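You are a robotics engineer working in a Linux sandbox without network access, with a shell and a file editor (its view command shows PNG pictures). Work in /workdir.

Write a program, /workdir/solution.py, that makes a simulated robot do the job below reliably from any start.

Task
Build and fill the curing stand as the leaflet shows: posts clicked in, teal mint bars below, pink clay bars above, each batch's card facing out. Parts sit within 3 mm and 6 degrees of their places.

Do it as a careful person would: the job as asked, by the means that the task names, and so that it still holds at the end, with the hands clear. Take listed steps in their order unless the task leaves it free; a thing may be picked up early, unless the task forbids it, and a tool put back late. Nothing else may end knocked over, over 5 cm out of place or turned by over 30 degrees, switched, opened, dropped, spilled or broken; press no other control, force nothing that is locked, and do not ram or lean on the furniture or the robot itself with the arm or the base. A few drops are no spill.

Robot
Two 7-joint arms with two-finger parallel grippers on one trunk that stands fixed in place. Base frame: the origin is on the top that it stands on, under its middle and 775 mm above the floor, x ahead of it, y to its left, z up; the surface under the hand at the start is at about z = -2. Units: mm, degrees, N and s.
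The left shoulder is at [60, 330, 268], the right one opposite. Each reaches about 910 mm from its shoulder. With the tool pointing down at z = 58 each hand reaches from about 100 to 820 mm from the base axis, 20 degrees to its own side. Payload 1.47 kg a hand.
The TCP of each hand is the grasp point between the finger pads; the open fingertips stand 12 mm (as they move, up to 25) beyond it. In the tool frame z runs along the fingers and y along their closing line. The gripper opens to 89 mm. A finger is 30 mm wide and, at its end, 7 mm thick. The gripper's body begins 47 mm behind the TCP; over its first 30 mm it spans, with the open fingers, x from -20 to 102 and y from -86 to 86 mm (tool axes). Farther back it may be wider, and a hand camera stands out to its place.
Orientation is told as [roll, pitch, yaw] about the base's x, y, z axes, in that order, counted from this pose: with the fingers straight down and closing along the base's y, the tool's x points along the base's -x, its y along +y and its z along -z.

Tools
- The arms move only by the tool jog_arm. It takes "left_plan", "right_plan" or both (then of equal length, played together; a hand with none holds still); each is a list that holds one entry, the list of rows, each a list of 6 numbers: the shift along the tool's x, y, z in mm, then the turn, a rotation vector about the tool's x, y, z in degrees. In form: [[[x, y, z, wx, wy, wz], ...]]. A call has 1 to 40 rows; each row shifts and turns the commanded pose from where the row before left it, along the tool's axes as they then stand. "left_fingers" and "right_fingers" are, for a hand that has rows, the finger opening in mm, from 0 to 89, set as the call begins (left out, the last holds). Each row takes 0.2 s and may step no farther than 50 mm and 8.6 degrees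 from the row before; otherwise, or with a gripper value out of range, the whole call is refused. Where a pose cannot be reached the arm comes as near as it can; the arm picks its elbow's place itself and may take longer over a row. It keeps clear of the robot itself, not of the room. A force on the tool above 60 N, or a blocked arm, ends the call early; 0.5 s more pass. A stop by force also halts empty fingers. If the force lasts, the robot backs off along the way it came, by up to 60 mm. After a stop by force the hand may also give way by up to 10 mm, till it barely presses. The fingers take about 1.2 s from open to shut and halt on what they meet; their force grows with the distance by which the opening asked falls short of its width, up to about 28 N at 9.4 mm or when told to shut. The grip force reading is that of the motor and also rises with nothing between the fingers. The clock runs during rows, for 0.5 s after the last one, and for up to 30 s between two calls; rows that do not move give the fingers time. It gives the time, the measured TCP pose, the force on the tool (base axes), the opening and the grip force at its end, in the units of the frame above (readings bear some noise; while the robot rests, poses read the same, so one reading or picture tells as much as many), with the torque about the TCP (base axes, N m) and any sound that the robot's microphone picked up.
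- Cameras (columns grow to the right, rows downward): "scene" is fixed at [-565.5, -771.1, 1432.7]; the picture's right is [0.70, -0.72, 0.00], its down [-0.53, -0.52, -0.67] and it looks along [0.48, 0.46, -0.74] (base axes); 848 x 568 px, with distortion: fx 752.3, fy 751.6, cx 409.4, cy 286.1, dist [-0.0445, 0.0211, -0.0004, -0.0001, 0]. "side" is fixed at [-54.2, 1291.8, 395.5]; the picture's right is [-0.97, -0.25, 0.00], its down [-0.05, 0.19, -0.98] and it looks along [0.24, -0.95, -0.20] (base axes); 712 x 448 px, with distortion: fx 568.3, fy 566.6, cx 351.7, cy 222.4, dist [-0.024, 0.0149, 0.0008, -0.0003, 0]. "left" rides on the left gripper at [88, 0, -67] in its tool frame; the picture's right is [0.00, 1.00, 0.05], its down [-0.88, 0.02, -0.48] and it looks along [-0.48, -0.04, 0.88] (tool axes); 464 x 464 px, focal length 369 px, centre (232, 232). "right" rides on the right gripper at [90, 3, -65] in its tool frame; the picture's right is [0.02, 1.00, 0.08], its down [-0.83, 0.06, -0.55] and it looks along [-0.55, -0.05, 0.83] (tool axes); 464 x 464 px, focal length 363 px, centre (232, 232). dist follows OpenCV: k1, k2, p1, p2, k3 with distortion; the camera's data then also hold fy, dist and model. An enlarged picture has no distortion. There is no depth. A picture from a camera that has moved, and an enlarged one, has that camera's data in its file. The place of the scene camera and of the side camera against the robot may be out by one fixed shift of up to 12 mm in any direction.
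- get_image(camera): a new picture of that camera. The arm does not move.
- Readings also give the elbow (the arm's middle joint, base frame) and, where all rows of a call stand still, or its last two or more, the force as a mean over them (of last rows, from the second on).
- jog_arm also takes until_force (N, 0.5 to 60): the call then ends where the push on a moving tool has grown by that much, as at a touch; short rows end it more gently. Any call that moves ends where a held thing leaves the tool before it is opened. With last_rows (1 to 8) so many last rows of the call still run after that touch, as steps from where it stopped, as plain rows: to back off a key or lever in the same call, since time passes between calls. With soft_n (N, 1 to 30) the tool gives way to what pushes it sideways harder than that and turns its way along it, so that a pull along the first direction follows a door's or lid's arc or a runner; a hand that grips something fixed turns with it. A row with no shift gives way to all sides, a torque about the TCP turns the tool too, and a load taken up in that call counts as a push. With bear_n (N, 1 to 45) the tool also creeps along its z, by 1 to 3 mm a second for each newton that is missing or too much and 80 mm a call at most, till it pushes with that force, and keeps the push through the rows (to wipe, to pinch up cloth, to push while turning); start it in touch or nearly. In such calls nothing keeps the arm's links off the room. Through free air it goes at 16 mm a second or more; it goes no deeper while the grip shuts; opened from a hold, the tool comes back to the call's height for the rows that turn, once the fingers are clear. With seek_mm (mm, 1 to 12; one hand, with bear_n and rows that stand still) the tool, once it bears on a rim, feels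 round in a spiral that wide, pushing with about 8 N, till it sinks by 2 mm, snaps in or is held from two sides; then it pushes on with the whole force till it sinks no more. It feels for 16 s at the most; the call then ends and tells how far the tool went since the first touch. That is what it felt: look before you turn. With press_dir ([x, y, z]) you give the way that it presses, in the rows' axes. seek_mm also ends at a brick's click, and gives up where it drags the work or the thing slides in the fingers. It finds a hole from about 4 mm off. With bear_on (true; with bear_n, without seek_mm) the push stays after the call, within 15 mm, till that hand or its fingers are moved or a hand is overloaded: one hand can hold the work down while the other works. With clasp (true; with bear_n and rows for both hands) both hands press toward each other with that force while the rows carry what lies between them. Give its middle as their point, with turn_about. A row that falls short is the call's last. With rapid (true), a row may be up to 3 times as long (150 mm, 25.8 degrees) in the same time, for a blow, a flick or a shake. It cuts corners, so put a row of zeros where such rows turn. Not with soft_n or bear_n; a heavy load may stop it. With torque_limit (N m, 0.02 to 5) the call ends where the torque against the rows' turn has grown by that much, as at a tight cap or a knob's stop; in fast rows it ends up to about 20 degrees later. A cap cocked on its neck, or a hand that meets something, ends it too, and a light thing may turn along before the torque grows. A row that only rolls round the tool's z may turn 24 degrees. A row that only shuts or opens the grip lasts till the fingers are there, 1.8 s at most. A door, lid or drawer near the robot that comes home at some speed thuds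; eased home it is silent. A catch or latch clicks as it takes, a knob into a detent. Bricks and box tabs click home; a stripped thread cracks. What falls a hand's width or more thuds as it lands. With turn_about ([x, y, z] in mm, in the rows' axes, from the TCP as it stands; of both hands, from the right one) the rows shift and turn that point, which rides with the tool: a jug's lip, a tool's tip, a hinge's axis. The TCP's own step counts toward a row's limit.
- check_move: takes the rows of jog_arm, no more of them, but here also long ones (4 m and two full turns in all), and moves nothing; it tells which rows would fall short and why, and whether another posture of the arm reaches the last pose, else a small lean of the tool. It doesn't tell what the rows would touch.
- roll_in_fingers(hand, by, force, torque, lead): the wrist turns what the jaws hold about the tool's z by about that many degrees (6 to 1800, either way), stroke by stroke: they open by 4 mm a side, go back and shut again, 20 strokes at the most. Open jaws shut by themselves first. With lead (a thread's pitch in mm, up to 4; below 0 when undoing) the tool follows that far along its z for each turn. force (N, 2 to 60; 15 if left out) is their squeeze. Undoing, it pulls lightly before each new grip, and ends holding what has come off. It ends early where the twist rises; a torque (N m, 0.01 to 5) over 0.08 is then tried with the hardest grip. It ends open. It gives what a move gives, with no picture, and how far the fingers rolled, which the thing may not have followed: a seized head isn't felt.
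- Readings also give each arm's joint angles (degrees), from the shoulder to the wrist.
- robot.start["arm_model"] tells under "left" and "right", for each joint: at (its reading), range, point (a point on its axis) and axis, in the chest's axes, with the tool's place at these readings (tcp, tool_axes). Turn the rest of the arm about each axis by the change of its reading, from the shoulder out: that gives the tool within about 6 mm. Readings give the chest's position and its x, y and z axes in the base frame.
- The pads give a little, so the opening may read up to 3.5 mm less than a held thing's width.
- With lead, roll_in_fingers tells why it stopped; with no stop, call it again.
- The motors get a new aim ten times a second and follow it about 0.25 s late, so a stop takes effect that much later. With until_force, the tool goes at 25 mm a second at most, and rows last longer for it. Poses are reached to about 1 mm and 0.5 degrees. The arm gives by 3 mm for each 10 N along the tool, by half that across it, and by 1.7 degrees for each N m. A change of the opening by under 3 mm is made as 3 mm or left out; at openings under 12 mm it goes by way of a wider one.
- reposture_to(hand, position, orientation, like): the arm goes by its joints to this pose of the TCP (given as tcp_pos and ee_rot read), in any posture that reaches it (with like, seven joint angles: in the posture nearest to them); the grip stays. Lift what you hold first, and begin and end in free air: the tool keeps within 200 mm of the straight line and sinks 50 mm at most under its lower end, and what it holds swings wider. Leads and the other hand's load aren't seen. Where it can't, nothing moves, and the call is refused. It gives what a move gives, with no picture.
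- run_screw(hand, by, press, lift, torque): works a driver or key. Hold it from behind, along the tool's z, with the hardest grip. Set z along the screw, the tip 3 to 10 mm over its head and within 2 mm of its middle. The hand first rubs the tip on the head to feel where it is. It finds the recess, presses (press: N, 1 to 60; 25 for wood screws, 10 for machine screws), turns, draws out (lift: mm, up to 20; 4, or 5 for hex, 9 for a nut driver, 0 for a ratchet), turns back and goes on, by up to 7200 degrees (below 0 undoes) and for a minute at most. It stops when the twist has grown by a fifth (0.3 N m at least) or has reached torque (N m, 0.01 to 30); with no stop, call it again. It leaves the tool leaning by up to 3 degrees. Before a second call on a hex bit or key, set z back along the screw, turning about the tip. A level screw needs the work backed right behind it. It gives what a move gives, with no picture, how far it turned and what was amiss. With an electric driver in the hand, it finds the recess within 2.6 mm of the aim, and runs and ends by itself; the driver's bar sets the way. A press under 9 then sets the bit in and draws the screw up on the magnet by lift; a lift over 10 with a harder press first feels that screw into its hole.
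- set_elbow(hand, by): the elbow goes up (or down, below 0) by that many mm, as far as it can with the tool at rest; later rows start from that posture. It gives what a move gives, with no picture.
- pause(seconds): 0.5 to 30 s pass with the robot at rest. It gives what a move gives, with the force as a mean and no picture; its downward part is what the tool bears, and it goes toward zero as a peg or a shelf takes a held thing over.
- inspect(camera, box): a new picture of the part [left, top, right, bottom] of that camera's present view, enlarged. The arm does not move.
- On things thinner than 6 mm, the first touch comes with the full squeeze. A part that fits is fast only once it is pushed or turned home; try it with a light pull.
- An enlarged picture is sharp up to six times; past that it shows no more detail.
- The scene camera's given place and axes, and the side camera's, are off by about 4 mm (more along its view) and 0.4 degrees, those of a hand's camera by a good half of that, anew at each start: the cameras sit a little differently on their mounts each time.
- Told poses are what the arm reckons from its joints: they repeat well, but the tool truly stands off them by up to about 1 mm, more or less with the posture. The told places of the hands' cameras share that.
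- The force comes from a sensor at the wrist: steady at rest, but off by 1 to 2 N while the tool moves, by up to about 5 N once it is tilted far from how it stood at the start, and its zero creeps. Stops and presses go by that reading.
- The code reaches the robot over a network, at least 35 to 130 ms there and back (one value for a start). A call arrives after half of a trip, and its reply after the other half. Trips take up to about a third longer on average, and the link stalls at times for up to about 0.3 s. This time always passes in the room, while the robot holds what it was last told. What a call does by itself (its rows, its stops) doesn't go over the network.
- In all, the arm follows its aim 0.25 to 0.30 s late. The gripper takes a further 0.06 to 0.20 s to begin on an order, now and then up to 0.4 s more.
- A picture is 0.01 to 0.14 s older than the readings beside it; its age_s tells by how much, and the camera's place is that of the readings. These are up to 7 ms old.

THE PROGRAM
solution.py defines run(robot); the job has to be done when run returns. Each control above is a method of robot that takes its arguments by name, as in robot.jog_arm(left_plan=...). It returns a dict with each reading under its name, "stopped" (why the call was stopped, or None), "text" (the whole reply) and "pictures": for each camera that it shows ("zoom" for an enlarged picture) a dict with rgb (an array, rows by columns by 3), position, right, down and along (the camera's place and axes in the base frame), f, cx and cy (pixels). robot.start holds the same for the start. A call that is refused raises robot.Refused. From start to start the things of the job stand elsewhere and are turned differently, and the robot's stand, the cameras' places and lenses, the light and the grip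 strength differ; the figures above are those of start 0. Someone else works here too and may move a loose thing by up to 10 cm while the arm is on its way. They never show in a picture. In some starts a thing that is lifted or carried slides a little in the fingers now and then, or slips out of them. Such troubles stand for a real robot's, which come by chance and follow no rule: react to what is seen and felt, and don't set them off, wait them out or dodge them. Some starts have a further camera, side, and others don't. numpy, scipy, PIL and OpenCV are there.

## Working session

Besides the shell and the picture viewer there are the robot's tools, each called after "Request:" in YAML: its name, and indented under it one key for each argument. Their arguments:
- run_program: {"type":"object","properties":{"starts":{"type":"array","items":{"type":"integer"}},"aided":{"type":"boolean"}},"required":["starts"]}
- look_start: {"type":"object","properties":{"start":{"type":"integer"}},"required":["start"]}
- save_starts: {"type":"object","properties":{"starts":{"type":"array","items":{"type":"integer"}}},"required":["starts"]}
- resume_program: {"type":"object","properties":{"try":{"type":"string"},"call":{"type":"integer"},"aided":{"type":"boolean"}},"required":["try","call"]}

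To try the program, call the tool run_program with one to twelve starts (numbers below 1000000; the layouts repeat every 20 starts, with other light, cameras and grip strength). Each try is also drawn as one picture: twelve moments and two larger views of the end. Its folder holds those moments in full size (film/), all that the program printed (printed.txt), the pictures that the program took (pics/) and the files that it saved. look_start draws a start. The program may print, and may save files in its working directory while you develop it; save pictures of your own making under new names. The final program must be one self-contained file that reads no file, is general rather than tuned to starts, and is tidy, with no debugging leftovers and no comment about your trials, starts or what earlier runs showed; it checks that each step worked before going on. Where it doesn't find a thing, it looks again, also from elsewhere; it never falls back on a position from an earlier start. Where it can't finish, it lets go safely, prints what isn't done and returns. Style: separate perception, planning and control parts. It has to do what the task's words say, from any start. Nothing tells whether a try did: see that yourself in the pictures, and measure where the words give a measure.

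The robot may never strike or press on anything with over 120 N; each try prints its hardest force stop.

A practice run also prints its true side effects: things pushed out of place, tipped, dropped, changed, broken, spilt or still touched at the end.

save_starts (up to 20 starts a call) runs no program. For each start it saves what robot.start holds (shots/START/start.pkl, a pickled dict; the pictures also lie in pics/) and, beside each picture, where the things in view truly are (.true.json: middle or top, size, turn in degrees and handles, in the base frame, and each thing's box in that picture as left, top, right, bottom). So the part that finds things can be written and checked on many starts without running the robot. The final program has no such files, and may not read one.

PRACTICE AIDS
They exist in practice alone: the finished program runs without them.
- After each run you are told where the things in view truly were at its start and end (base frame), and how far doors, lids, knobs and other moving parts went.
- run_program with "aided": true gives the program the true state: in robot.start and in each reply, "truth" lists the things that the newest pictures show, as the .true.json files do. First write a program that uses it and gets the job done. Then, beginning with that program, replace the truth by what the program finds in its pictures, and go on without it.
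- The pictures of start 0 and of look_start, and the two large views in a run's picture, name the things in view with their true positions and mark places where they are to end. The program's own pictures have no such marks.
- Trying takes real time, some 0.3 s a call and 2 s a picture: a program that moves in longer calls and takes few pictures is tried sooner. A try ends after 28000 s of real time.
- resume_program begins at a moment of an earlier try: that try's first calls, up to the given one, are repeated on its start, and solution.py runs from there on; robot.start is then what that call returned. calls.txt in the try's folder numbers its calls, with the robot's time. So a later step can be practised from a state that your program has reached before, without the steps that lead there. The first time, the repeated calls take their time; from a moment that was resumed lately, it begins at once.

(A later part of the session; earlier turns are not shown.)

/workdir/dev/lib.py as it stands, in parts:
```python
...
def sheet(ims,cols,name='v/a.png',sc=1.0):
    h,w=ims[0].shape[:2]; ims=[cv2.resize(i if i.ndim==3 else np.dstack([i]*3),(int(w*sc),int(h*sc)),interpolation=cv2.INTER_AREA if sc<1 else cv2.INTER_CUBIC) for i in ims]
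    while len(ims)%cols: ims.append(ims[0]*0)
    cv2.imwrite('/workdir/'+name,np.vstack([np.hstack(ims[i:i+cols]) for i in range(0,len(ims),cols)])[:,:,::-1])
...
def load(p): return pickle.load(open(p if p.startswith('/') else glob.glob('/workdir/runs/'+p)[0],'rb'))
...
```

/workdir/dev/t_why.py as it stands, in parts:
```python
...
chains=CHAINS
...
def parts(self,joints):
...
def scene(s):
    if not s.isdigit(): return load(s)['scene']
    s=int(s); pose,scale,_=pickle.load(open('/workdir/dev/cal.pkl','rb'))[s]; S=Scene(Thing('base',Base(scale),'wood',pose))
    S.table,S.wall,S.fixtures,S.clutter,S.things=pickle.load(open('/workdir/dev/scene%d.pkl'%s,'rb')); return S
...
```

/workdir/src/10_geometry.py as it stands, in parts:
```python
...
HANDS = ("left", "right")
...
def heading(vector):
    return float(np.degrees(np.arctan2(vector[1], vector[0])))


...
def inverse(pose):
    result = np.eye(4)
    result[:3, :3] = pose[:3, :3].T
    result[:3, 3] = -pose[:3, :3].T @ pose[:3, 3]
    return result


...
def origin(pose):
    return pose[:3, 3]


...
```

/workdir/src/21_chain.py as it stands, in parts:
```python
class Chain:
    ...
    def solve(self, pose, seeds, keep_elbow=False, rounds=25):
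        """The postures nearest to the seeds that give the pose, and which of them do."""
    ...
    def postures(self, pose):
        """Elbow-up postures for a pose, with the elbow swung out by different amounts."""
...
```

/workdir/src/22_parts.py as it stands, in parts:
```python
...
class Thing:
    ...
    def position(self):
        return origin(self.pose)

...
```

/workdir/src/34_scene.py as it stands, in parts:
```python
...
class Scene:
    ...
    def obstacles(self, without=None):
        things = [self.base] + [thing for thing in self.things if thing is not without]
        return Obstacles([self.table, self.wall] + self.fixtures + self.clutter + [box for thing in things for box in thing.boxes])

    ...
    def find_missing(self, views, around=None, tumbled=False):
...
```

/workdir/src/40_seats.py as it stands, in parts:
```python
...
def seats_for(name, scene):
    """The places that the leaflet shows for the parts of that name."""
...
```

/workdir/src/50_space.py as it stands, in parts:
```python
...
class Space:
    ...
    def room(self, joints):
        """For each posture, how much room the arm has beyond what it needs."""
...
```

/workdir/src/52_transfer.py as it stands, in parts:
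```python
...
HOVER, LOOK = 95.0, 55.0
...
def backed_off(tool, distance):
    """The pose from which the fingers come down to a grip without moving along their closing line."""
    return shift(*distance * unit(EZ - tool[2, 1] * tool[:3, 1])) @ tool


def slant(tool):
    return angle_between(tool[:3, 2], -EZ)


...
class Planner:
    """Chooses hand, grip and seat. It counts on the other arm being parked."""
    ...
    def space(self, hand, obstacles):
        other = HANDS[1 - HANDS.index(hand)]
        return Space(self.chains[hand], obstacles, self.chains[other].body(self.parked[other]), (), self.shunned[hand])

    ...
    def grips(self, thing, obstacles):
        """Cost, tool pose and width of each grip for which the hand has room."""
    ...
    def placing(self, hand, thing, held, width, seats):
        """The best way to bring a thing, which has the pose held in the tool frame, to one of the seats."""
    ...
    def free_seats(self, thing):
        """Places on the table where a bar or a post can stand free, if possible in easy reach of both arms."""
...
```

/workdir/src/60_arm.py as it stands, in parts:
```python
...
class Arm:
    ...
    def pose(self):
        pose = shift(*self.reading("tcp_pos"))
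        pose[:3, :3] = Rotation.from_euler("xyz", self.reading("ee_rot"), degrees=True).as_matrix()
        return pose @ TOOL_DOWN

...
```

View /workdir/start0/pics/000_scene.png

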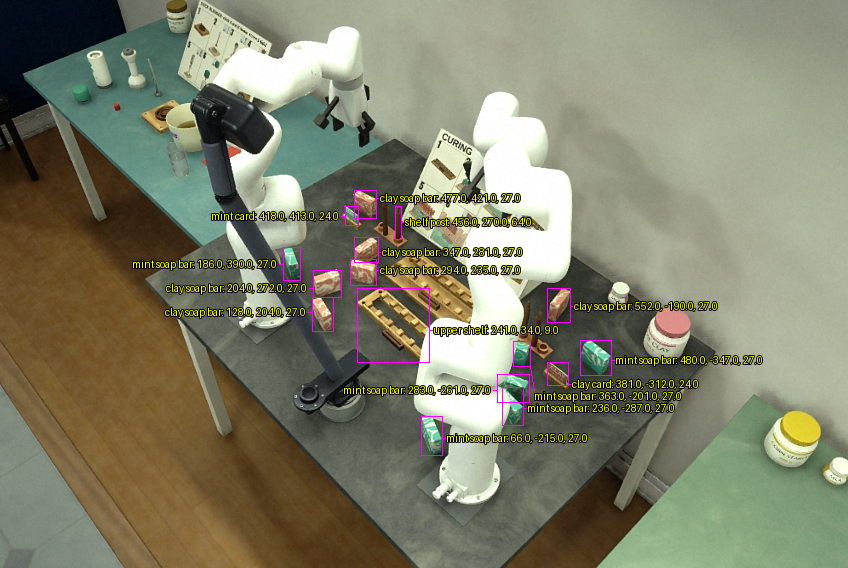

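```bash
cd /workdir && cat > dev/showlog.py <<'E'
import pickle,sys,numpy as np
np.set_printoptions(precision=1,suppress=True,linewidth=200)
L=pickle.load(open('/workdir/runs/%s/log.pkl'%sys.argv[1],'rb')); a,b=int(sys.argv[2]),int(sys.argv[3])
for c,n,k,r in L:
    if a<=c<=b:
        if isinstance(r,str): print(c,n,'REF',r[:80]); continue
        h=k.get('hand') or k.get('camera') or ('left' if 'left_plan' in k else 'right')
        if n in('get_image','inspect','check_move'): print(c,n); continue
        rows=np.array(k.get(h+'_plan',[[[0]*6]])[0])
        print(c,n[:3],h[0],len(rows),rows.sum(0),{x:y for x,y in k.items() if 'plan' not in x and x not in('position','orientation','like','hand')},'->',np.array(r[h+'_tcp_pos']),np.array(r[h+'_ee_rot']),'F',np.array(r[h+'_force']),'w',r[h+'_width'],(r['stopped'] or '')[:int(sys.argv[4]) if sys.argv[4:] else 30])
E
python3 dev/showlog.py 016_start13 199 240 90
```

```text
199 rep l 1 [0 0 0 0 0 0] {} -> [426.4 -55.7 215.6] [ -0.1  19.8 -46.9] F [ 0.2  0.3 -0.2] w 1.9 
200 rep l 1 [0 0 0 0 0 0] {} -> [426.4 -54.8 169.4] [ -0.1  19.8 -46.8] F [-0.2 -0.3 -0.3] w 1.9 
201 jog l 4 [-13.6  -0.   37.6   0.   -0.   -0. ] {} -> [426.5 -55.2 130.2] [ -0.1  19.7 -46.8] F [ 0.   0.1 -0.1] w 1.9 
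202 get_image
203 jog l 8 [-17.3  -0.8  34.1  -0.    5.9   0.2] {'until_force': 4} -> [428.7 -58.2 101. ] [ -0.1  24.5 -46.8] F [-0.8 -0.4  0.1] w 1.9 stopped in row 8 (left hand): the force on the tool changed by as much as was asked; the c
204 jog l 2 [ 0.8 -0.   0.3  0.   0.   0. ] {} -> [426.9 -56.4 101.2] [ -0.2  25.  -46.8] F [-0.4  0.1 -0.5] w 1.9 
205 jog l 2 [-0.6  0.  -0.3  0.   0.   0. ] {} -> [428.  -57.5 101.3] [ -0.2  25.  -46.9] F [-0.2  0.  -0.4] w 1.9 
206 jog l 6 [-3.5  0.   7.2  0.   0.   0. ] {'until_force': 3} -> [428.  -57.5 100.4] [ -0.2  25.  -46.8] F [-0.5  0.   0. ] w 1.9 stopped in row 3 (left hand): the force on the tool changed by as much as was asked; the c
207 jog l 2 [-4.3  0.7  7.4 -0.   1.4  0. ] {'until_force': 4} -> [428.1 -57.5 100.4] [ -0.1  25.2 -46.8] F [-0.3  0.  -0.3] w 1.9 stopped in row 2 (left hand): the force on the tool changed by as much as was asked; the c
208 jog l 2 [-0.   0.4 -0.   0.   0.   0. ] {} -> [428.4 -56.8 101. ] [ -0.2  25.7 -46.8] F [-0.1  0.   1.1] w 1.9 
209 jog l 2 [-0.4  0.1 -0.2  0.   0.   0. ] {} -> [428.1 -57.  100.9] [ -0.2  25.7 -46.8] F [-0.9 -0.1  0.6] w 1.9 
210 jog l 2 [-0.4  0.3 -0.2  0.   0.   0. ] {} -> [429.3 -57.7 101.3] [ -0.2  25.7 -46.8] F [-0.4  0.   1.7] w 1.9 
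211 jog l 2 [0.2 0.1 0.1 0.  0.  0. ] {} -> [429.1 -57.6 101.2] [ -0.2  25.7 -46.8] F [-0.6 -0.2  0.9] w 1.9 
212 jog l 6 [-3.5  0.   7.2  0.   0.   0. ] {'until_force': 3} -> [429.1 -57.5 101.1] [ -0.2  25.7 -46.8] F [-0.7  0.   0.2] w 1.9 stopped in row 3 (left hand): the force on the tool changed by as much as was asked; the c
213 jog l 2 [-4.  -1.9  8.3 -0.   1.4  0. ] {'until_force': 4} -> [428.8 -56.8 100.8] [ -0.1  26.1 -46.6] F [-0.4  0.   0. ] w 1.9 stopped in row 2 (left hand): the force on the tool changed by as much as was asked; the c
214 jog l 2 [-0.4 -1.  -0.2  0.   0.   0. ] {} -> [428.2 -58.1 101. ] [ -0.2  26.6 -47.2] F [-0.1  0.  -0.2] w 1.9 
215 jog l 2 [-0.4 -0.3 -0.2  0.   0.   0. ] {} -> [429.  -58.7 101.1] [ -0.2  26.6 -47.2] F [-0.1 -0.1 -0.2] w 1.9 
216 jog l 2 [-0.  -0.3 -0.   0.   0.   0. ] {} -> [428.2 -59.7 100.8] [ -0.2  26.6 -47.2] F [-0.3  0.  -0.5] w 1.9 
217 jog l 2 [0.1 0.3 0.  0.  0.  0. ] {} -> [428.8 -58.6 100.8] [ -0.2  26.6 -47.2] F [-0.4  0.   0.1] w 1.9 
218 jog l 2 [-0.1 -0.3 -0.   0.   0.   0. ] {} -> [428.8 -58.7 100.9] [ -0.2  26.6 -47.2] F [-0.2 -0.1 -0.4] w 1.9 
219 jog l 2 [-0.1 -0.3 -0.   0.   0.   0. ] {} -> [428.5 -59.5 101.1] [ -0.2  26.6 -47.2] F [-0.2  0.  -0.3] w 1.9 
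220 jog l 6 [-3.5  0.   7.2  0.   0.   0. ] {'until_force': 3} -> [428.6 -59.4  93.6] [ -0.2  26.6 -47.2] F [-0.4  0.1 -0.1] w 1.9 
221 jog l 8 [ 1.1 -0.   3.  -0.  -6.  -0. ] {} -> [427.5 -57.1  91.4] [  0.1  20.6 -46.9] F [-0.4 -0.1 -0.2] w 1.9 
222 jog l 8 [-2.5  0.  10.4  0.  -0.  -0. ] {'until_force': 5} -> [426.9 -57.4  87. ] [  0.1  20.7 -46.9] F [-0.6  0.1  0.7] w 1.9 stopped in row 7 (left hand): the force on the tool changed by as much as was asked; the c
223 jog l 7 [ 28.5   0.  -77.9   0.    0.    0. ] {} -> [427.  -58.  170.5] [  0.1  20.7 -46.9] F [-0.1  0.  -0.2] w 1.9 
224 rep l 1 [0 0 0 0 0 0] {} -> [425.6 -55.1 169.7] [ -0.2  19.6 -47. ] F [-0.1 -0.4  0.2] w 1.9 
225 jog l 4 [-13.5  -0.   37.7   0.   -0.   -0. ] {} -> [426.1 -54.9 129.3] [ -0.1  19.6 -47. ] F [-0.2 -0.1 -0.3] w 1.9 
226 get_image
227 jog l 8 [-17.4  -0.6  33.9  -0.1   6.1   0.2] {'until_force': 4} -> [428.3 -58.   91.5] [  0.2  25.8 -46.8] F [-0.3 -0.2  0.1] w 1.9 
228 jog l 6 [-3.5 -0.   7.2  0.   0.   0. ] {'until_force': 3} -> [428.5 -57.6  83.5] [  0.2  25.8 -46.8] F [-0.2 -0.1 -0.4] w 1.9 
229 jog l 8 [ 1.1 -0.   3.  -0.  -6.  -0. ] {} -> [426.6 -56.2  80.8] [ -0.1  20.1 -46.9] F [-1.1  0.7 -0.6] w 1.9 
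230 jog l 8 [-2.5 -0.  10.4  0.  -0.  -0. ] {'until_force': 5} -> [426.8 -56.   75.6] [  0.   20.  -46.9] F [-0.5  0.   0.4] w 1.9 stopped in row 7 (left hand): the force on the tool changed by as much as was asked; the c
231 jog l 2 [0. 0. 0. 0. 0. 0.] {'left_fingers': 6.035672171467528} -> [426.3 -56.5  75.6] [ -0.1  20.  -46.9] F [-2.  -1.6  0.1] w 5.2 
232 jog l 9 [ 32.3   0.  -89.3   0.    0.    0. ] {} -> [426.1 -55.8 171.1] [  0.   20.  -46.9] F [-0.5 -0.1 -0.2] w 5.5 
233 get_image
234 rep r 1 [0 0 0 0 0 0] {} -> [ -43.2 -716.5  379.2] [ 0.1 -0.1 75. ] F [0.5 1.  0.6] w 75.1 
235 rep l 1 [0 0 0 0 0 0] {} -> [339.9 197.3 204.7] [  -0.2   -0.1 -174.5] F [-0.3 -0.3  0.6] w 5.5 
236 jog l 2 [0. 0. 0. 0. 0. 0.] {'left_fingers': 29.50988321118116} -> [339.7 197.4 204.3] [  -0.2   -0.1 -174.6] F [-0.4  0.1  0.2] w 29.5 
237 get_image
238 jog l 20 [-0.   0.2 95.3 -0.  -0.  -5.3] {'until_force': 6} -> [339.3 196.7 108.1] [  -0.1   -0.1 -169.1] F [-0.4 -0.1  0.1] w 29.5 
239 jog l 2 [0. 0. 0. 0. 0. 0.] {'left_fingers': 0.0} -> [339.3 196.7 108.2] [  -0.1   -0.1 -169.1] F [-0.5 -0.1  0. ] w 15.1 
240 jog l 8 [ -0.   0. -95.   0.   0.   0.] {} -> [339.3 196.8 203.6] [   0.    -0.1 -169.1] F [-0.3 -0.2 -0.4] w 15.1 
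```

```bash
cd /workdir && cat dev/t_why.py; ls runs/016_start18 runs/016_start7 runs/016_start16 | grep -v "^f[0-9]" | tr '\n' ' '; tail -25 runs/016_start18/printed.txt | cut -c1-160
```

```text
exec(open('/workdir/dev/lib.py').read())
chains=CHAINS
np.set_printoptions(precision=0,suppress=True,linewidth=220)
def parts(self,joints):
    joints = np.atleast_2d(joints)
    centres, radii, tools = self.chain.balls(joints), ARM_BALLS[:, 4], self.chain.tool(joints)
    column, girth = centres[:, COLUMN_BALLS], radii[COLUMN_BALLS]
    robot = np.concatenate([column, np.tile(self.others[:, :3], (len(joints), 1, 1))], 1)
    in_tool = (robot - tools[:, None, :3, 3]) @ tools[:, :3, :3]
    hand = self.hand.distances(in_tool) - np.r_[girth, self.others[:, 3]][:,None]
    wrist = np.linalg.norm(centres[:, WRIST_BALLS, None] - column[:, None], axis=3) - girth - radii[WRIST_BALLS, None]
    links = np.linalg.norm(centres[:, 8:, None] - self.others[:, :3], axis=3) - self.others[:, 3] - radii[8:, None]
    room = self.obstacles.distances(centres[:, 11:]).min(2) - radii[11:]
    return 'hand %.0f wrist %.0f links %.0f room %.0f'%(hand.min(), wrist.min(), links.min(), room.min())
def scene(s):
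    if not s.isdigit(): return load(s)['scene']
    s=int(s); pose,scale,_=pickle.load(open('/workdir/dev/cal.pkl','rb'))[s]; S=Scene(Thing('base',Base(scale),'wood',pose))
    S.table,S.wall,S.fixtures,S.clutter,S.things=pickle.load(open('/workdir/dev/scene%d.pkl'%s,'rb')); return S
if __name__=='__main__':
    S=scene(sys.argv[1]); p=[float(sys.argv[2]),float(sys.argv[3]),20]
    P=Planner(S,chains,{h:[] for h in HANDS}); t=min(S.things,key=lambda t:np.linalg.norm(t.position-p)); ob=S.obstacles(t)
    print(t.name,t.position,heading(t.pose[:3,0]),S.base.position,heading(S.base.pose[:3,0]),[(o.name,o.position.round()) for o in S.things if 0<np.linalg.norm(o.position-t.position)<160])
    G=sorted(P.grips(t,ob),key=lambda g:g[0]); print(len(G),P.parked)
    for c,tool,w in G[:int(sys.argv[4])]:
      for h in HANDS:
        q=chains[h].postures(tool); sp=P.space(h,ob)
        if len(q):
            i=np.argmax(sp.room(q)); pl=P.placing(h,t,inverse(tool)@t.pose,w,seats_for(t.name,S))
            print('%.1f w%d slant %d head %d x %d'%(c,w,slant(tool),heading(tool[:3,2]),heading(tool[:3,0])),h,q[i],parts(sp,q[i]),'cost %.1f'%sp.posture([backed_off(tool,HOVER),tool])[1], pl and ('place %.1f'%pl.reach.cost,pl.reach.posture,parts(sp,pl.reach.posture)))
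runs/016_start16: calls.txt film film.png log.pkl pics printed.txt s028.pkl s031.pkl s034.pkl s053.pkl s056.pkl s059.pkl s062.pkl s065.pkl s068.pkl s071.pkl s090.pkl s093.pkl solution.py state0092.pkl state0107.pkl state0122.pkl state0150.pkl state0165.pkl state0180.pkl state0196.pkl state0204.pkl state0224.pkl state0248.pkl state0293.pkl state0314.pkl state0338.pkl state0358.pkl state0382.pkl state0402.pkl state0447.pkl survey.pkl  runs/016_start18: calls.txt film film.png log.pkl pics printed.txt s019.pkl s037.pkl s038.pkl s039.pkl s040.pkl s041.pkl s042.pkl s043.pkl s044.pkl s045.pkl s046.pkl s047.pkl solution.py state0095.pkl state0144.pkl state0160.pkl state0175.pkl state0190.pkl state0205.pkl state0233.pkl state0260.pkl state0289.pkl state0316.pkl state0345.pkl state0372.pkl state0399.pkl state0426.pkl state0452.pkl state0478.pkl survey.pkl  runs/016_start7: calls.txt film film.png log.pkl pics printed.txt s019.pkl s047.pkl s054.pkl s061.pkl s068.pkl s075.pkl s082.pkl s089.pkl s096.pkl s103.pkl s110.pkl s117.pkl solution.py state0089.pkl state0104.pkl state0119.pkl state0135.pkl state0150.pkl state0158.pkl state0189.pkl state0209.pkl state0240.pkl state0260.pkl state0279.pkl state0303.pkl state0312.pkl state0328.pkl state0344.pkl state0360.pkl state0376.pkl state0392.pkl state0408.pkl state0424.pkl state0440.pkl state0456.pkl state0472.pkl survey.pkl    TROUBLE 399 there is no way to take the mint bar
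Looking again: there is no way to take the mint bar.
  saved s044
  searched 5 [146.5 263.7  37.5] False missing {}
  searched 5 [146.5 263.7  37.5] True missing {}
   TROUBLE 426 there is no way to take the mint bar
Looking again: there is no way to take the mint bar.
  saved s045
  searched 5 [146.5 264.3  37.5] False missing {}
  searched 5 [146.5 264.3  37.5] True missing {}
   TROUBLE 452 there is no way to take the mint bar
Looking again: there is no way to take the mint bar.
  saved s046
  searched 5 [146.3 264.1  37.5] False missing {}
  searched 5 [146.3 264.1  37.5] True missing {}
   TROUBLE 478 there is no way to take the mint bar
Looking again: there is no way to take the mint bar.
  saved s047
  searched 5 [146.4 263.9  37.5] False missing {}
  searched 5 [146.4 263.9  37.5] True missing {}
   TROUBLE 505 there is no way to take the mint bar
Looking again: there is no way to take the mint bar.
Not done: 1 x mint bar, 1 x mint card, 4 x post, 1 x upper shelf, 6 x clay bar, 1 x clay card.
END t 818.2 real 803 cpu 85
                                                                                                                                                                
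```

```bash
cd /workdir && python3 dev/t_why.py 016_start18/state0205.pkl 147 264 400 | cut -c1-200 | awk 'NR<=2 || /hand (1[5-9]|[2-9][0-9])/' | head -40; echo; python3 dev/t_why.py 18 147 264 0 | cut -c1-300
```

```text
clay bar [373.  76.  26.] 53.232039012251214 [494. -65.  12.] -83.74562346077686 [('mint bar', array([481.,  43.,  53.])), ('mint bar', array([487.,  -0.,  52.]))]
154 {'left': array([-105.,  -14.,    0.,  107.,    0.,   87.,    0.]), 'right': array([-105.,  -14.,    0.,  107.,    0.,   87.,    0.])}
0.0 w25 slant 0 head 53 x 143 left [ -38.   28.   75.  140.  -44.   41. -146.] hand 228 wrist 190 links 288 room 124 cost 2.8 ('place 0.0', array([ 56.,  -6.,   0., 135.,  -0.,  50.,  60.]), 'hand 248
0.0 w25 slant 0 head 53 x 143 right [-11.  59.  75. 113. -65.  66. -50.] hand 231 wrist 295 links 282 room 124 cost 0.0 ('place 0.0', array([ 54.,  -9.,   0., 139.,  -0.,  50.,  50.]), 'hand 248 wrist
0.0 w25 slant 0 head 53 x -36 left [-38.  28.  75. 140. -44.  41.  34.] hand 272 wrist 190 links 288 room 124 cost 0.0 ('place 0.0', array([  56.,   -6.,    0.,  135.,   -0.,   50., -120.]), 'hand 186
0.0 w25 slant 0 head 53 x -36 right [-11.  59.  75. 113. -65.  66. 130.] hand 281 wrist 295 links 282 room 124 cost 0.0 ('place 0.0', array([  54.,   -9.,    0.,  139.,   -0.,   50., -130.]), 'hand 18
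0.7 w25 slant 10 head 143 x 143 left [ -33.   43.   75.  129.  -47.   61. -143.] hand 244 wrist 242 links 295 room 109 cost inf ('place 0.7', array([  51.,   -1.,    0.,  129.,    9.,   58., -130.]), 
0.7 w25 slant 10 head 143 x 143 right [-16.  61.  75. 113. -58.  61. -58.] hand 251 wrist 296 links 289 room 109 cost 0.0 ('place 0.7', array([  50.,   -3.,    0.,  132.,    8.,   59., -139.]), 'hand 
0.7 w25 slant 10 head -36 x 143 left [120.  15. -75. 150.  39.  20. 154.] hand 216 wrist 142 links 166 room 110 cost inf ('place 0.7', array([ 51.,  -1.,   0., 129.,   9.,  58.,  50.]), 'hand 249 wris
0.7 w25 slant 10 head -36 x 143 right [ -5.  58.  75. 112. -71.  73. -43.] hand 218 wrist 296 links 238 room 139 cost 0.0 ('place 0.7', array([ 50.,  -3.,   0., 132.,   8.,  59.,  41.]), 'hand 249 wri
0.7 w25 slant 10 head -36 x -36 left [120.  15. -75. 150.  39.  20. -26.] hand 252 wrist 142 links 166 room 110 cost 0.6 ('place 0.7', array([  51.,   -1.,    0.,  129.,    9.,   58., -130.]), 'hand 2
0.7 w25 slant 10 head -36 x -36 right [ -5.  58.  75. 112. -71.  73. 137.] hand 260 wrist 296 links 238 room 139 cost 0.0 ('place 0.7', array([  50.,   -3.,    0.,  132.,    8.,   59., -139.]), 'hand 
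1.1 w25 slant 0 head 53 x 143 left [ -38.   19.   75.  141.  -31.   38. -155.] hand 222 wrist 191 links 280 room 136 cost 2.5 ('place 0.0', array([ 56.,  -7.,   0., 134.,  -0.,  53.,  60.]), 'hand 251
1.1 w25 slant 0 head 53 x 143 right [-11.  56.  75. 113. -62.  65. -52.] hand 229 wrist 296 links 282 room 135 cost 0.0 ('place 0.0', array([ 54., -10.,   0., 138.,  -0.,  52.,  50.]), 'hand 251 wrist
1.1 w25 slant 0 head 53 x -36 left [-38.  19.  75. 141. -31.  38.  25.] hand 268 wrist 191 links 280 room 136 cost 0.0 ('place 0.0', array([  56.,   -7.,    0.,  134.,   -0.,   53., -120.]), 'hand 194
1.1 w25 slant 0 head 53 x -36 right [-11.  56.  75. 113. -62.  65. 128.] hand 278 wrist 296 links 282 room 135 cost 0.0 ('place 0.0', array([  54.,  -10.,    0.,  138.,   -0.,   52., -130.]), 'hand 19
1.3 w25 slant 20 head 143 x 143 left [ -27.   55.   75.  118.  -49.   78. -142.] hand 265 wrist 288 links 296 room 94 cost 1.9 ('place 1.3', array([  47.,    4.,    0.,  123.,   17.,   66., -137.]), '
1.3 w25 slant 20 head 143 x 143 right [  45.   26.    0.  115.   28.   46. -119.] hand 267 wrist 300 links 234 room 94 cost 0.0 ('place 1.3', array([  46.,    3.,    0.,  124.,   14.,   68., -145.]), 
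1.3 w25 slant 20 head -36 x 143 left [  51.    2.  -15.  160.  -13.   -2. -167.] hand 208 wrist 140 links 246 room 66 cost 4.3 ('place 1.4', array([ 64., -10.,   0., 143., -28.,  43., -91.]), 'hand 14
1.3 w25 slant 20 head -36 x 143 right [  1.  59.  75. 111. -78.  83. -37.] hand 203 wrist 299 links 195 room 135 cost 0.0 ('place 1.4', array([  61.,  -16.,    0.,  150.,  -28.,   38., -102.]), 'hand 
1.3 w25 slant 20 head -36 x -36 left [ 69.   2. -30. 161.  -2.  -2.   5.] hand 249 wrist 126 links 239 room 70 cost 2.3 ('place 1.3', array([  47.,    4.,    0.,  123.,   17.,   66., -138.]), 'hand 23
1.3 w25 slant 20 head -36 x -36 right [  1.  59.  75. 111. -78.  83. 143.] hand 241 wrist 299 links 195 room 135 cost 0.0 ('place 1.3', array([  46.,    3.,    0.,  124.,   14.,   68., -145.]), 'hand 
1.7 w25 slant 0 head 53 x 143 left [ -39.   16.   75.  146.  -28.   33. -157.] hand 209 wrist 169 links 278 room 133 cost 2.4 ('place 0.0', array([ 53.,  -4.,   0., 133.,  -0.,  51.,  58.]), 'hand 265
1.7 w25 slant 0 head 53 x 143 right [ -9.  59.  75. 113. -65.  66. -48.] hand 212 wrist 295 links 262 room 133 cost 0.0 ('place 0.0', array([ 52.,  -6.,   0., 136.,  -0.,  50.,  47.]), 'hand 265 wrist
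1.7 w25 slant 0 head 53 x -36 left [-39.  16.  75. 146. -28.  33.  23.] hand 253 wrist 169 links 278 room 133 cost 0.0 ('place 0.0', array([  53.,   -4.,    0.,  133.,   -0.,   51., -122.]), 'hand 203
1.7 w25 slant 0 head 53 x -36 right [ -9.  59.  75. 113. -65.  66. 132.] hand 262 wrist 295 links 262 room 133 cost 0.0 ('place 0.0', array([  52.,   -6.,    0.,  136.,   -0.,   50., -133.]), 'hand 20
1.7 w25 slant 0 head 53 x 143 left [ -36.   37.   75.  135.  -52.   48. -141.] hand 246 wrist 213 links 294 room 116 cost inf ('place 0.0', array([ 58.,  -7.,   0., 137.,  -0.,  50.,  62.]), 'hand 228
1.7 w25 slant 0 head 53 x 143 right [-13.  59.  75. 113. -65.  66. -53.] hand 251 wrist 296 links 286 room 116 cost 0.0 ('place 0.0', array([ 56., -11.,   0., 141.,  -0.,  50.,  52.]), 'hand 228 wrist
1.8 w25 slant 10 head 143 x 143 left [ -33.   37.   75.  129.  -42.   60. -147.] hand 240 wrist 242 links 292 room 121 cost inf ('place 0.7', array([  51.,   -2.,    0.,  128.,    9.,   60., -130.]), 
1.8 w25 slant 10 head 143 x 143 right [-16.  58.  75. 114. -55.  60. -60.] hand 248 wrist 296 links 288 room 121 cost 0.0 ('place 0.7', array([  50.,   -5.,    0.,  131.,    8.,   61., -139.]), 'hand 
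1.8 w25 slant 10 head -36 x 143 right [ -5.  55.  75. 112. -68.  72. -45.] hand 214 wrist 297 links 238 room 150 cost 0.0 ('place 0.7', array([ 50.,  -4.,   0., 131.,   8.,  61.,  41.]), 'hand 252 wri
1.8 w25 slant 10 head -36 x -36 left [-11.   0.  50. 152.  -1.  18.   4.] hand 257 wrist 157 links 246 room 125 cost 0.3 ('place 0.7', array([  51.,   -2.,    0.,  128.,    9.,   60., -130.]), 'hand 2
1.8 w25 slant 10 head -36 x -36 right [ -5.  55.  75. 112. -68.  72. 135.] hand 258 wrist 297 links 238 room 150 cost 0.0 ('place 0.7', array([  50.,   -4.,    0.,  131.,    8.,   61., -139.]), 'hand 
2.0 w70 slant 20 head 53 x 53 left [-24.  38.  75. 134. -66.  65. 149.] hand 256 wrist 211 links 281 room 131 cost 0.0 ('place 1.8', array([ 75.,  10., -15., 117.,  -7.,  72., 157.]), 'hand 213 wrist 
2.0 w70 slant 20 head 53 x 53 right [-22.  57.  75. 130. -90.  46.  56.] hand 256 wrist 230 links 281 room 131 cost 1.9 ('place 1.3', array([ 60.,   5.,   0., 123., -12.,  69., 152.]), 'hand 208 wrist
2.0 w70 slant 20 head 53 x -126 left [-24.  38.  75. 134. -66.  65. -31.] hand 235 wrist 211 links 281 room 131 cost 0.0 ('place 1.4', array([ 61.,   9.,   0., 117.,  -9.,  72., -21.]), 'hand 211 wris
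2.0 w70 slant 20 head 53 x -126 right [ -22.   57.   75.  130.  -90.   46. -124.] hand 235 wrist 230 links 281 room 131 cost 1.9 ('place 1.3', array([ 60.,   5.,   0., 123., -12.,  69., -28.]), 'hand 
2.0 w25 slant 30 head -36 x 143 left [-22.  25.  75. 161.  57. -34. 129.] hand 196 wrist 84 links 197 room 42 cost inf ('place 2.0', array([ 69., -10.,   0., 145., -44.,  45., -76.]), 'hand 132 wrist 
2.0 w25 slant 30 head -36 x 143 right [  8.  63.  75. 108. -84.  94. -33.] hand 191 wrist 304 links 156 room 91 cost 0.0 ('place 2.1', array([ 65., -17.,   0., 153., -46.,  38., -84.]), 'hand 132 wris
2.0 w25 slant 30 head -36 x -36 left [-22.  25.  75. 161.  57. -34. -51.] hand 221 wrist 84 links 197 room 42 cost 3.2 ('place 2.0', array([ 69., -10.,   0., 145., -44.,  45., 104.]), 'hand 186 wrist 

mint bar [146. 264.  25.] 104.37897309164201 [494. -65.  13.] -83.7566397070212 [('mint bar', array([260., 345.,  26.])), ('mint bar', array([218., 231.,  26.]))]
217 {'left': array([-105.,  -14.,    0.,  107.,    0.,   87.,    0.]), 'right': array([-105.,  -14.,    0.,  107.,    0.,   87.,    0.])}Traceback (most recent call last):
  File "/workdir/dev/t_why.py", line 29, in <module>
    print('%.1f w%d slant %d head %d x %d'%(c,w,slant(tool),heading(tool[:3,2]),heading(tool[:3,0])),h,q[i],parts(sp,q[i]),'cost %.1f'%sp.posture([backed_off(tool,HOVER),tool])[1], pl and ('place %.1f'%pl.reach.cost,pl.reach.posture,parts(sp,pl.reach.posture)))
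    ~~~~~^^^^^^^^^^^^^^^^^^^^^^^^^^^^^^^^^^^^^^^^^^^^^^^^^^^^^^^^^^^^^^^^^^^^^^^^^^^^^^^^^^^^^^^^^^^^^^^^^^^^^^^^^^^^^^^^^^^^^^^^^^^^^^^^^^^^^^^^^^^^^^^^^^^^^^^^^^^^^^^^^^^^^^^^^^^^^^^^^^^^^^^^^^^^^^^^^^^^^^^^^^^^^^^^^^^^^^^^^^^^^^^^^^^^^^^^^^^^^^^^^^^^^^^^^^^^
BrokenPipeError: [Errno 32] Broken pipe
```

```bash
cd /workdir && cat > /tmp/a.py <<'E'
exec(open('/workdir/dev/lib.py').read())
S,V,ar=load('016_start18/s038.pkl')
sheet([v.rgb for v in V],3,'v/a.png',0.8)
E
python3 /tmp/a.py
```

```text
(no output)
```

View /workdir/v/a.png

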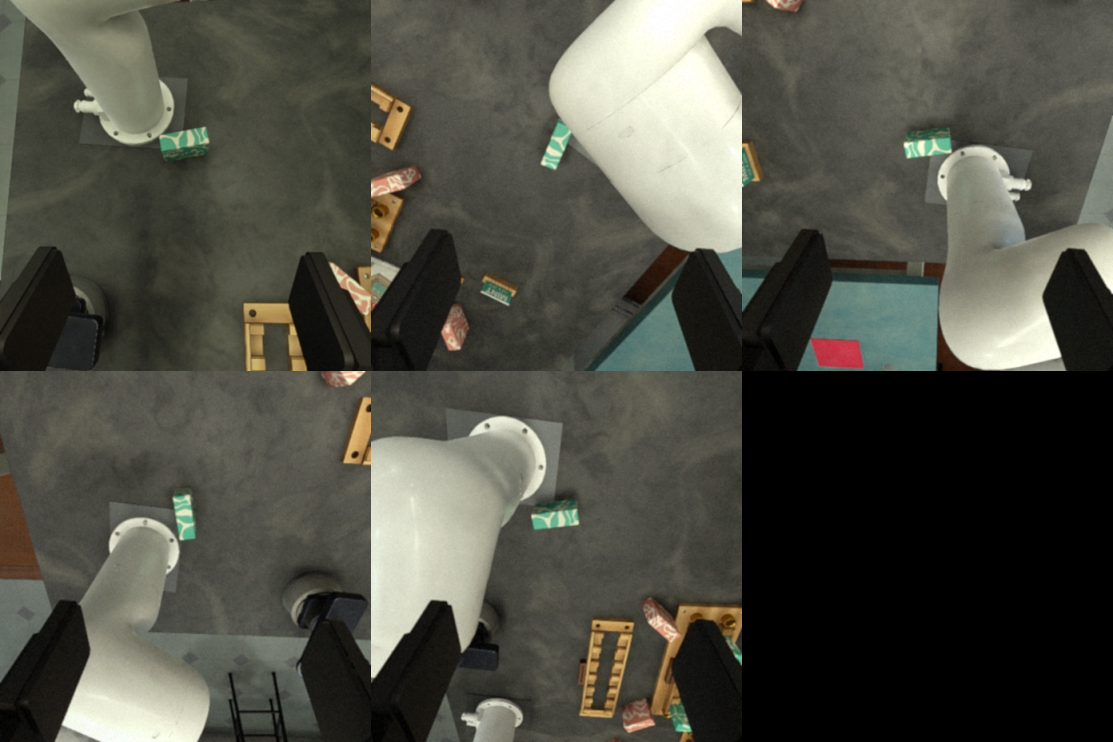

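```bash
cd /workdir && cat > dev/t_why2.py <<'E'
import sys
_a=sys.argv; __name__='x'; exec(open('/workdir/dev/t_why.py').read())
S=scene(sys.argv[1]); p=[float(sys.argv[2]),float(sys.argv[3]),20]
P=Planner(S,chains,{h:[] for h in HANDS}); t=min(S.things,key=lambda t:np.linalg.norm(t.position-p)); ob=S.obstacles(t)
print(t.name,t.position,(t.pose[:3,:3].T*100).round().tolist(),[(o.name,o.position.round()) for o in S.things if 0<np.linalg.norm(o.position-t.position)<130])
G=list(P.grips(t,ob)); R=[]
for c,tool,w in G:
  for h in HANDS:
    q=chains[h].postures(backed_off(tool,HOVER)); sp=P.space(h,ob)
    if len(q):
        q2,ok=chains[h].solve(tool,q); r=np.where(ok,np.minimum(sp.room(q),sp.room(q2)),-999); i=r.argmax()
        R.append((r[i],c,w,tool,h,q[i],q2[i],sp))
print(len(G),'grips',len(R),'reach')
for r,c,w,tool,h,q,q2,sp in sorted(R,key=lambda x:-x[0])[:int(sys.argv[4])]:
    print('room %.0f cost %.1f w%d slant %d head %d'%(r,c,w,slant(tool),heading(tool[:3,2])),h,q,parts(sp,q),'|',parts(sp,q2),bool(P.placing(h,t,inverse(tool)@t.pose,w,seats_for(t.name,S))),bool(P.placing(h,t,inverse(tool)@t.pose,w,P.free_seats(t))))
E
python3 dev/t_why2.py 016_start18/state0233.pkl 147 264 6;  python3 dev/t_why2.py 18 147 264 6; python3 dev/t_why2.py 016_start16/state0248.pkl 808 -233 5;  python3 dev/t_why2.py 016_start7/state0344.pkl 495 -129 5
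```

```text
clay bar [373.  76.  26.] [[60.0, 80.0, 0.0], [-80.0, 60.0, 0.0], [0.0, -0.0, 100.0]] [('mint bar', array([481.,  43.,  53.]))]
154 grips 299 reach
room 140 cost 3.4 w25 slant 10 head -36 right [ 13.  19.  50. 112. -29.  61. -66.] hand 174 wrist 306 links 211 room 201 | hand 195 wrist 296 links 218 room 155 True True
room 140 cost 3.4 w25 slant 10 head -36 right [ 13.  19.  50. 112. -29.  61. 114.] hand 223 wrist 306 links 211 room 201 | hand 238 wrist 296 links 218 room 155 True True
room 136 cost 4.1 w25 slant 20 head -36 right [ 14.  21.  50. 111. -40.  65. -60.] hand 202 wrist 305 links 210 room 200 | hand 223 wrist 296 links 215 room 151 True True
room 136 cost 4.1 w25 slant 20 head -36 right [ 14.  21.  50. 111. -40.  65. 120.] hand 242 wrist 305 links 210 room 200 | hand 257 wrist 296 links 215 room 151 True True
room 136 cost 2.3 w25 slant 10 head -36 right [ 13.  21.  50. 112. -31.  59. -64.] hand 176 wrist 304 links 214 room 193 | hand 198 wrist 296 links 218 room 151 True True
room 136 cost 2.3 w25 slant 10 head -36 right [ 13.  21.  50. 112. -31.  59. 116.] hand 223 wrist 304 links 214 room 193 | hand 240 wrist 296 links 218 room 151 True True
mint bar [146. 264.  25.] [[-25.0, 97.0, 0.0], [-97.0, -25.0, -0.0], [-0.0, -0.0, 100.0]] [('mint bar', array([218., 231.,  26.]))]
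217 grips 308 reach
room 25 cost 8.6 w24 slant 42 head -165 left [ 53. -40. -50. 158.  -7.  88.  38.] hand 50 wrist 119 links 278 room 190 | hand 49 wrist 98 links 275 room 97 False True
room 20 cost 8.6 w24 slant 42 head -165 right [ 60.  62.  15.  41.  21. 102.  56.] hand 45 wrist 391 links 105 room 190 | hand 44 wrist 389 links 116 room 97 False True
room 12 cost 7.7 w24 slant 42 head -165 left [  33.  -30.  -30.  158.    3.   87. -154.] hand 42 wrist 131 links 260 room 190 | hand 36 wrist 104 links 257 room 97 False True
room 12 cost 6.5 w24 slant 30 head -165 left [-25. -48.  30. 163.  24.  94.  -1.] hand 38 wrist 99 links 111 room 215 | hand 47 wrist 61 links 141 room 122 True True
room 11 cost 5.7 w69 slant 30 head 104 right [ 81.  14.   0. 123.  38.  19. 123.] hand 36 wrist 277 links 89 room 212 | hand 35 wrist 278 links 101 room 120 True True
room 10 cost 6.7 w24 slant 42 head -165 left [ 54. -47. -50. 161.  -8.  89.  43.] hand 35 wrist 102 links 282 room 190 | hand 34 wrist 77 links 280 room 97 False True
post [ 716. -234.  104.] [[57.0, 82.0, 0.0], [-82.0, 57.0, 0.0], [-0.0, -0.0, 100.0]] []
518 grips 387 reach
room 178 cost 0.7 w16 slant 10 head 66 right [-15.  39.  30.  73. -11.  66. 125.] hand 440 wrist 372 links 280 room 253 | hand 448 wrist 362 links 282 room 193 True True
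room 178 cost 0.7 w16 slant 10 head 66 right [-15.  39.  30.  73. -11.  66. -55.] hand 440 wrist 372 links 280 room 253 | hand 448 wrist 362 links 282 room 193 True True
room 177 cost 0.7 w16 slant 10 head -21 right [-11.  36.  30.  79. -26.  63.  46.] hand 441 wrist 361 links 276 room 238 | hand 448 wrist 352 links 278 room 192 True True
room 177 cost 0.7 w16 slant 10 head -21 right [ -11.   36.   30.   79.  -26.   63. -134.] hand 423 wrist 361 links 276 room 238 | hand 442 wrist 352 links 278 room 192 True True
room 177 cost 0.7 w16 slant 10 head -6 right [ 20.  32. -15.  82.   6.  57.  13.] hand 455 wrist 362 links 254 room 245 | hand 461 wrist 353 links 254 room 192 True True
mint bar [503. -70.  50.] [[1.0, -100.0, -0.0], [100.0, 1.0, 0.0], [-0.0, -0.0, 100.0]] [('mint bar', array([503., -25.,  50.])), ('mint bar', array([503.,  19.,  50.])), ('mint card', array([452.,  40.,  15.])), ('post', array([ 473., -112.,  110.]))]
34 grips 68 reach
room 108 cost 4.9 w69 slant 20 head -89 left [ -8.  25.  50. 109.  -5.  42. 131.] hand 392 wrist 318 links 269 room 199 | hand 401 wrist 309 links 269 room 123 False True
room 108 cost 3.8 w69 slant 20 head -89 left [ -8.  25.  50. 109.  -5.  42. -49.] hand 377 wrist 318 links 269 room 199 | hand 387 wrist 309 links 269 room 123 False True
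room 108 cost 4.9 w69 slant 20 head -89 right [ 79.  31. -50.  97.   6.  73. -62.] hand 388 wrist 340 links 169 room 199 | hand 396 wrist 329 links 161 room 123 False True
room 108 cost 3.8 w69 slant 20 head -89 right [ 79.  31. -50.  97.   6.  73. 118.] hand 380 wrist 340 links 169 room 199 | hand 392 wrist 329 links 161 room 123 False True
room 102 cost 3.4 w69 slant 20 head -89 left [ -7.  26.  50. 108.  -6.  42. 132.] hand 386 wrist 320 links 269 room 195 | hand 399 wrist 311 links 269 room 117 True True
```

```bash
cd /workdir && python3 - <<'E'
s=open('dev/t_why.py').read()
s=s.replace("    if not s.isdigit(): return load(s)['scene']\n","""    if not s.isdigit():
        d=load(s)
        if isinstance(d,dict): return d['scene']
        S,V,a=d; S.find_missing(V,a); S.find_missing(V,a,True); return S
""")
open('dev/t_why.py','w').write(s)
E
python3 dev/t_why2.py 016_start18/s038.pkl 147 264 6; python3 dev/t_why2.py 016_start16/s056.pkl 808 -233 5;  python3 dev/t_why2.py 016_start7/s061.pkl 495 -129 5; grep -n -v "^   fit.*update" runs/016_start18/printed.txt | sed -n 38,50p | cut -c1-200
cat > /tmp/a.py <<'E'
exec(open('/workdir/dev/lib.py').read())
S,V,ar=load('016_start16/s056.pkl'); S2,V2,ar=load('016_start7/s061.pkl')
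sheet([v.rgb for v in V[:3]+V2[:3]],3,'v/a.png',0.9)
E
python3 /tmp/a.py
```

```text
mint bar [147. 264.  25.] [[-25.0, 97.0, 0.0], [-97.0, -25.0, 0.0], [0.0, -0.0, 100.0]] []
0 grips 0 reach
mint bar [ 808. -232.    9.] [[0.0, 0.0, -100.0], [-79.0, -61.0, -0.0], [-61.0, 79.0, -0.0]] []
57 grips 4 reach
room 29 cost 2.2 w56 slant 10 head 37 right [  6.  65.   0.  35.   6.  71. -33.] hand 473 wrist 393 links 268 room 143 | hand 486 wrist 392 links 269 room 59 False False
room 29 cost 2.2 w56 slant 10 head 37 right [  6.  65.   0.  35.   6.  71. 147.] hand 448 wrist 393 links 268 room 143 | hand 473 wrist 392 links 269 room 59 False False
room 27 cost 2.3 w56 slant 10 head 37 right [  6.  65.   0.  35.   6.  71. 147.] hand 447 wrist 393 links 268 room 145 | hand 472 wrist 392 links 269 room 61 False False
room 27 cost 2.3 w56 slant 10 head 37 right [  6.  65.   0.  35.   6.  71. -33.] hand 473 wrist 393 links 268 room 145 | hand 486 wrist 392 links 269 room 61 False False
post [ 495. -129.   19.] [[95.0, 32.0, -6.0], [-10.0, 12.0, -99.0], [-31.0, 94.0, 14.0]] [('mint bar', array([503., -70.,  50.])), ('mint bar', array([503., -25.,  50.])), ('post', array([ 473., -112.,  110.]))]
41 grips 51 reach
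room 106 cost 5.9 w15 slant 33 head 82 right [-68.   6.  75. 139.  44.  40.  42.] hand 269 wrist 198 links 280 room 181 | hand 313 wrist 226 links 298 room 121 False False
room 101 cost 3.8 w15 slant 33 head 82 right [-65.   2.  75. 139.  49.  40.  42.] hand 268 wrist 195 links 276 room 171 | hand 311 wrist 221 links 295 room 116 False False
room 98 cost 4.8 w15 slant 30 head 108 right [ -41.   20.   50.  121.   18.   53. -112.] hand 333 wrist 290 links 283 room 152 | hand 357 wrist 286 links 290 room 113 False False
room 98 cost 4.4 w15 slant 30 head 108 right [-41.  20.  50. 121.  18.  53.  68.] hand 333 wrist 290 links 283 room 152 | hand 357 wrist 286 links 290 room 113 False False
room 95 cost 3.0 w15 slant 30 head 108 right [-39.  18.  50. 122.  20.  52.  69.] hand 331 wrist 287 links 280 room 151 | hand 355 wrist 283 links 288 room 110 False False
56:   fit34 take mint bar 1 0.72 [ 0.1 -1.8  1.4  0.1 -0.2  0.7] err [0.7 0.4 0.5] tilt 0
57:   fit35 put mint bar 1 0.79 [-0.1 -0.9  0.4 -0.9  0.1  0.2] err [ 0.2 -0.4  0.1] tilt 0
58:   rack [ 0.7 -0.4  0.3  0.  -0.   0. ] 0.67
59:   touch touch_down rest [ 0.2 -0.6  4.9] F [ 0.3  1.1 -0.7] w 24.8
60:   seat True [-0.  -0.7  0.1 -0.1  0.2  0.2] F [ 0.3  1.1 -0.7]
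61:   fit36 leave mint bar 1 0.86 [ 1.6 -2.4  0.7  0.1 -0.  -0.1] err [-1.4 -1.1  0.8] tilt 0
62:   TROUBLE 205 there is no way to take the mint bar
63:Looking again: there is no way to take the mint bar.
64:  saved s037
65:  searched 6 [147.7 264.4  37.5] False missing {}
66:  searched 6 [147.7 264.4  37.5] True missing {}
67:   TROUBLE 233 there is no way to take the mint bar
68:Looking again: there is no way to take the mint bar.
```

View /workdir/v/a.png

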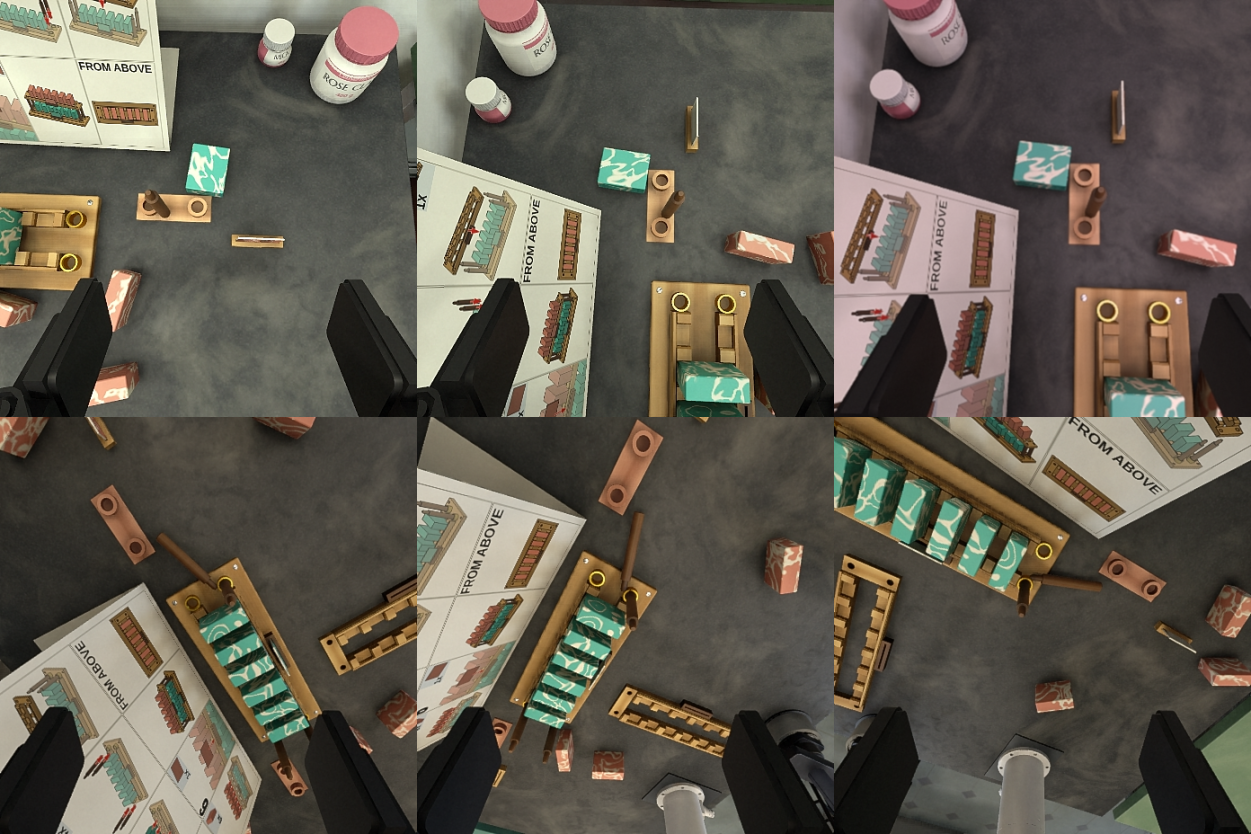

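```bash
cd /workdir && grep -B7 -A8 "seat False" runs/016_start16/printed.txt | cut -c1-150 | head -60; cat > /tmp/a.py <<'E'
exec(open('/workdir/dev/lib.py').read())
S,V,ar=load('016_start18/s038.pkl')
for b in S.clutter: print(origin(b.pose).round(),b.size.round())
E
python3 /tmp/a.py
```

```text
   fit7 leave mint bar 1 0.76 [ 0.2 -0.1 -0.2  0.   0.  -0.1] err [-0.6 -0.1  0.4] tilt 0
TAKE mint bar right [147. 194.  23.] w72 slant 0 cost 6.3 call 122 t 194.4 real 342
   fit8 take mint bar 1 0.85 [-0.8 -0.6  0.1  0.   0.2 -0.2] err [-0.4 -1.   0.2] tilt 0
   fit9 take mint card 1 0.90 [-0.3 -0.6  0.3  2.1 -0.   0.1] err [ 0.  -1.2 -0.1] tilt 0
   fit10 put mint bar 1 0.88 [ 0.8  0.1 -4.7  0.1 -1.4 -0. ] err [-0.9  1.   0.4] tilt 0
   rack [-0.6 -0.1 -0.1 -0.  -0.  -0. ] 0.82
   touch touch_down rest [ 0.3  0.3 11.5] F [-0.5  0.2 -0.5] w 72.5
   seat False [-0.2  0.4 -6.5  0.2  0.1  0. ] F [-0.5  0.2 -0.5]
   fit11 put mint bar 1 0.90 [-0.6  0.  -0.6  0.  -0.3 -0.1] err [-0.1  0.8 -0.2] tilt 1
   rack [-0.6 -0.3 -0.1 -0.  -0.  -0. ] 0.82
   touch touch_down rest [ 0.4  0.2 10.4] F [-0.4  0.2 -0.6] w 72.5
   seat False [-0.3  0.4 -5.4 -0.  -0.1  0.2] F [-0.4  0.2 -0.6]
   fit12 put mint bar 1 0.92 [-0.3 -0.  -0.3 -0.  -0.1 -0.1] err [-0.3  0.8 -0.5] tilt 2
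   rack [-0.7 -0.3 -0.1 -0.  -0.  -0. ] 0.81
   touch touch_down rest [ 0.3 -0.1  5.4] F [ 0.   0.2 -0.2] w 72.5
   seat True [-0.3  0.1 -0.4 -0.1  0.   0.3] F [ 0.   0.2 -0.2]
   fit13 leave mint bar 1 0.92 [ 0.2 -0.2 -0.7 -0.   0.1 -0.2] err [-0.8  1.  -0.1] tilt 0
TAKE mint bar right [77. 71. 23.] w26 slant 0 cost 7.4 call 150 t 242.9 real 382
   fit14 take mint bar 1 0.91 [ 0.5  0.3 -0.   0.  -0.  -0.2] err [-0.4 -0.7  0. ] tilt 0
   fit15 take clay bar 1 0.90 [-0.5  0.9  0.5  0.   0.  -0.4] err [0.4 0.  0.7] tilt 0
[ 586. -312.    6.] [40. 40. 16.]
[530. 196.   6.] [40. 40. 16.]
[516. 246.   6.] [40. 40. 16.]
[ 590. -358.    6.] [40. 40. 16.]
[149. 262.  85.] [ 60.  81. 184.]
[843.  47.  85.] [315.  99. 184.]
[ 823. -450.   53.] [ 57.  60. 120.]
```

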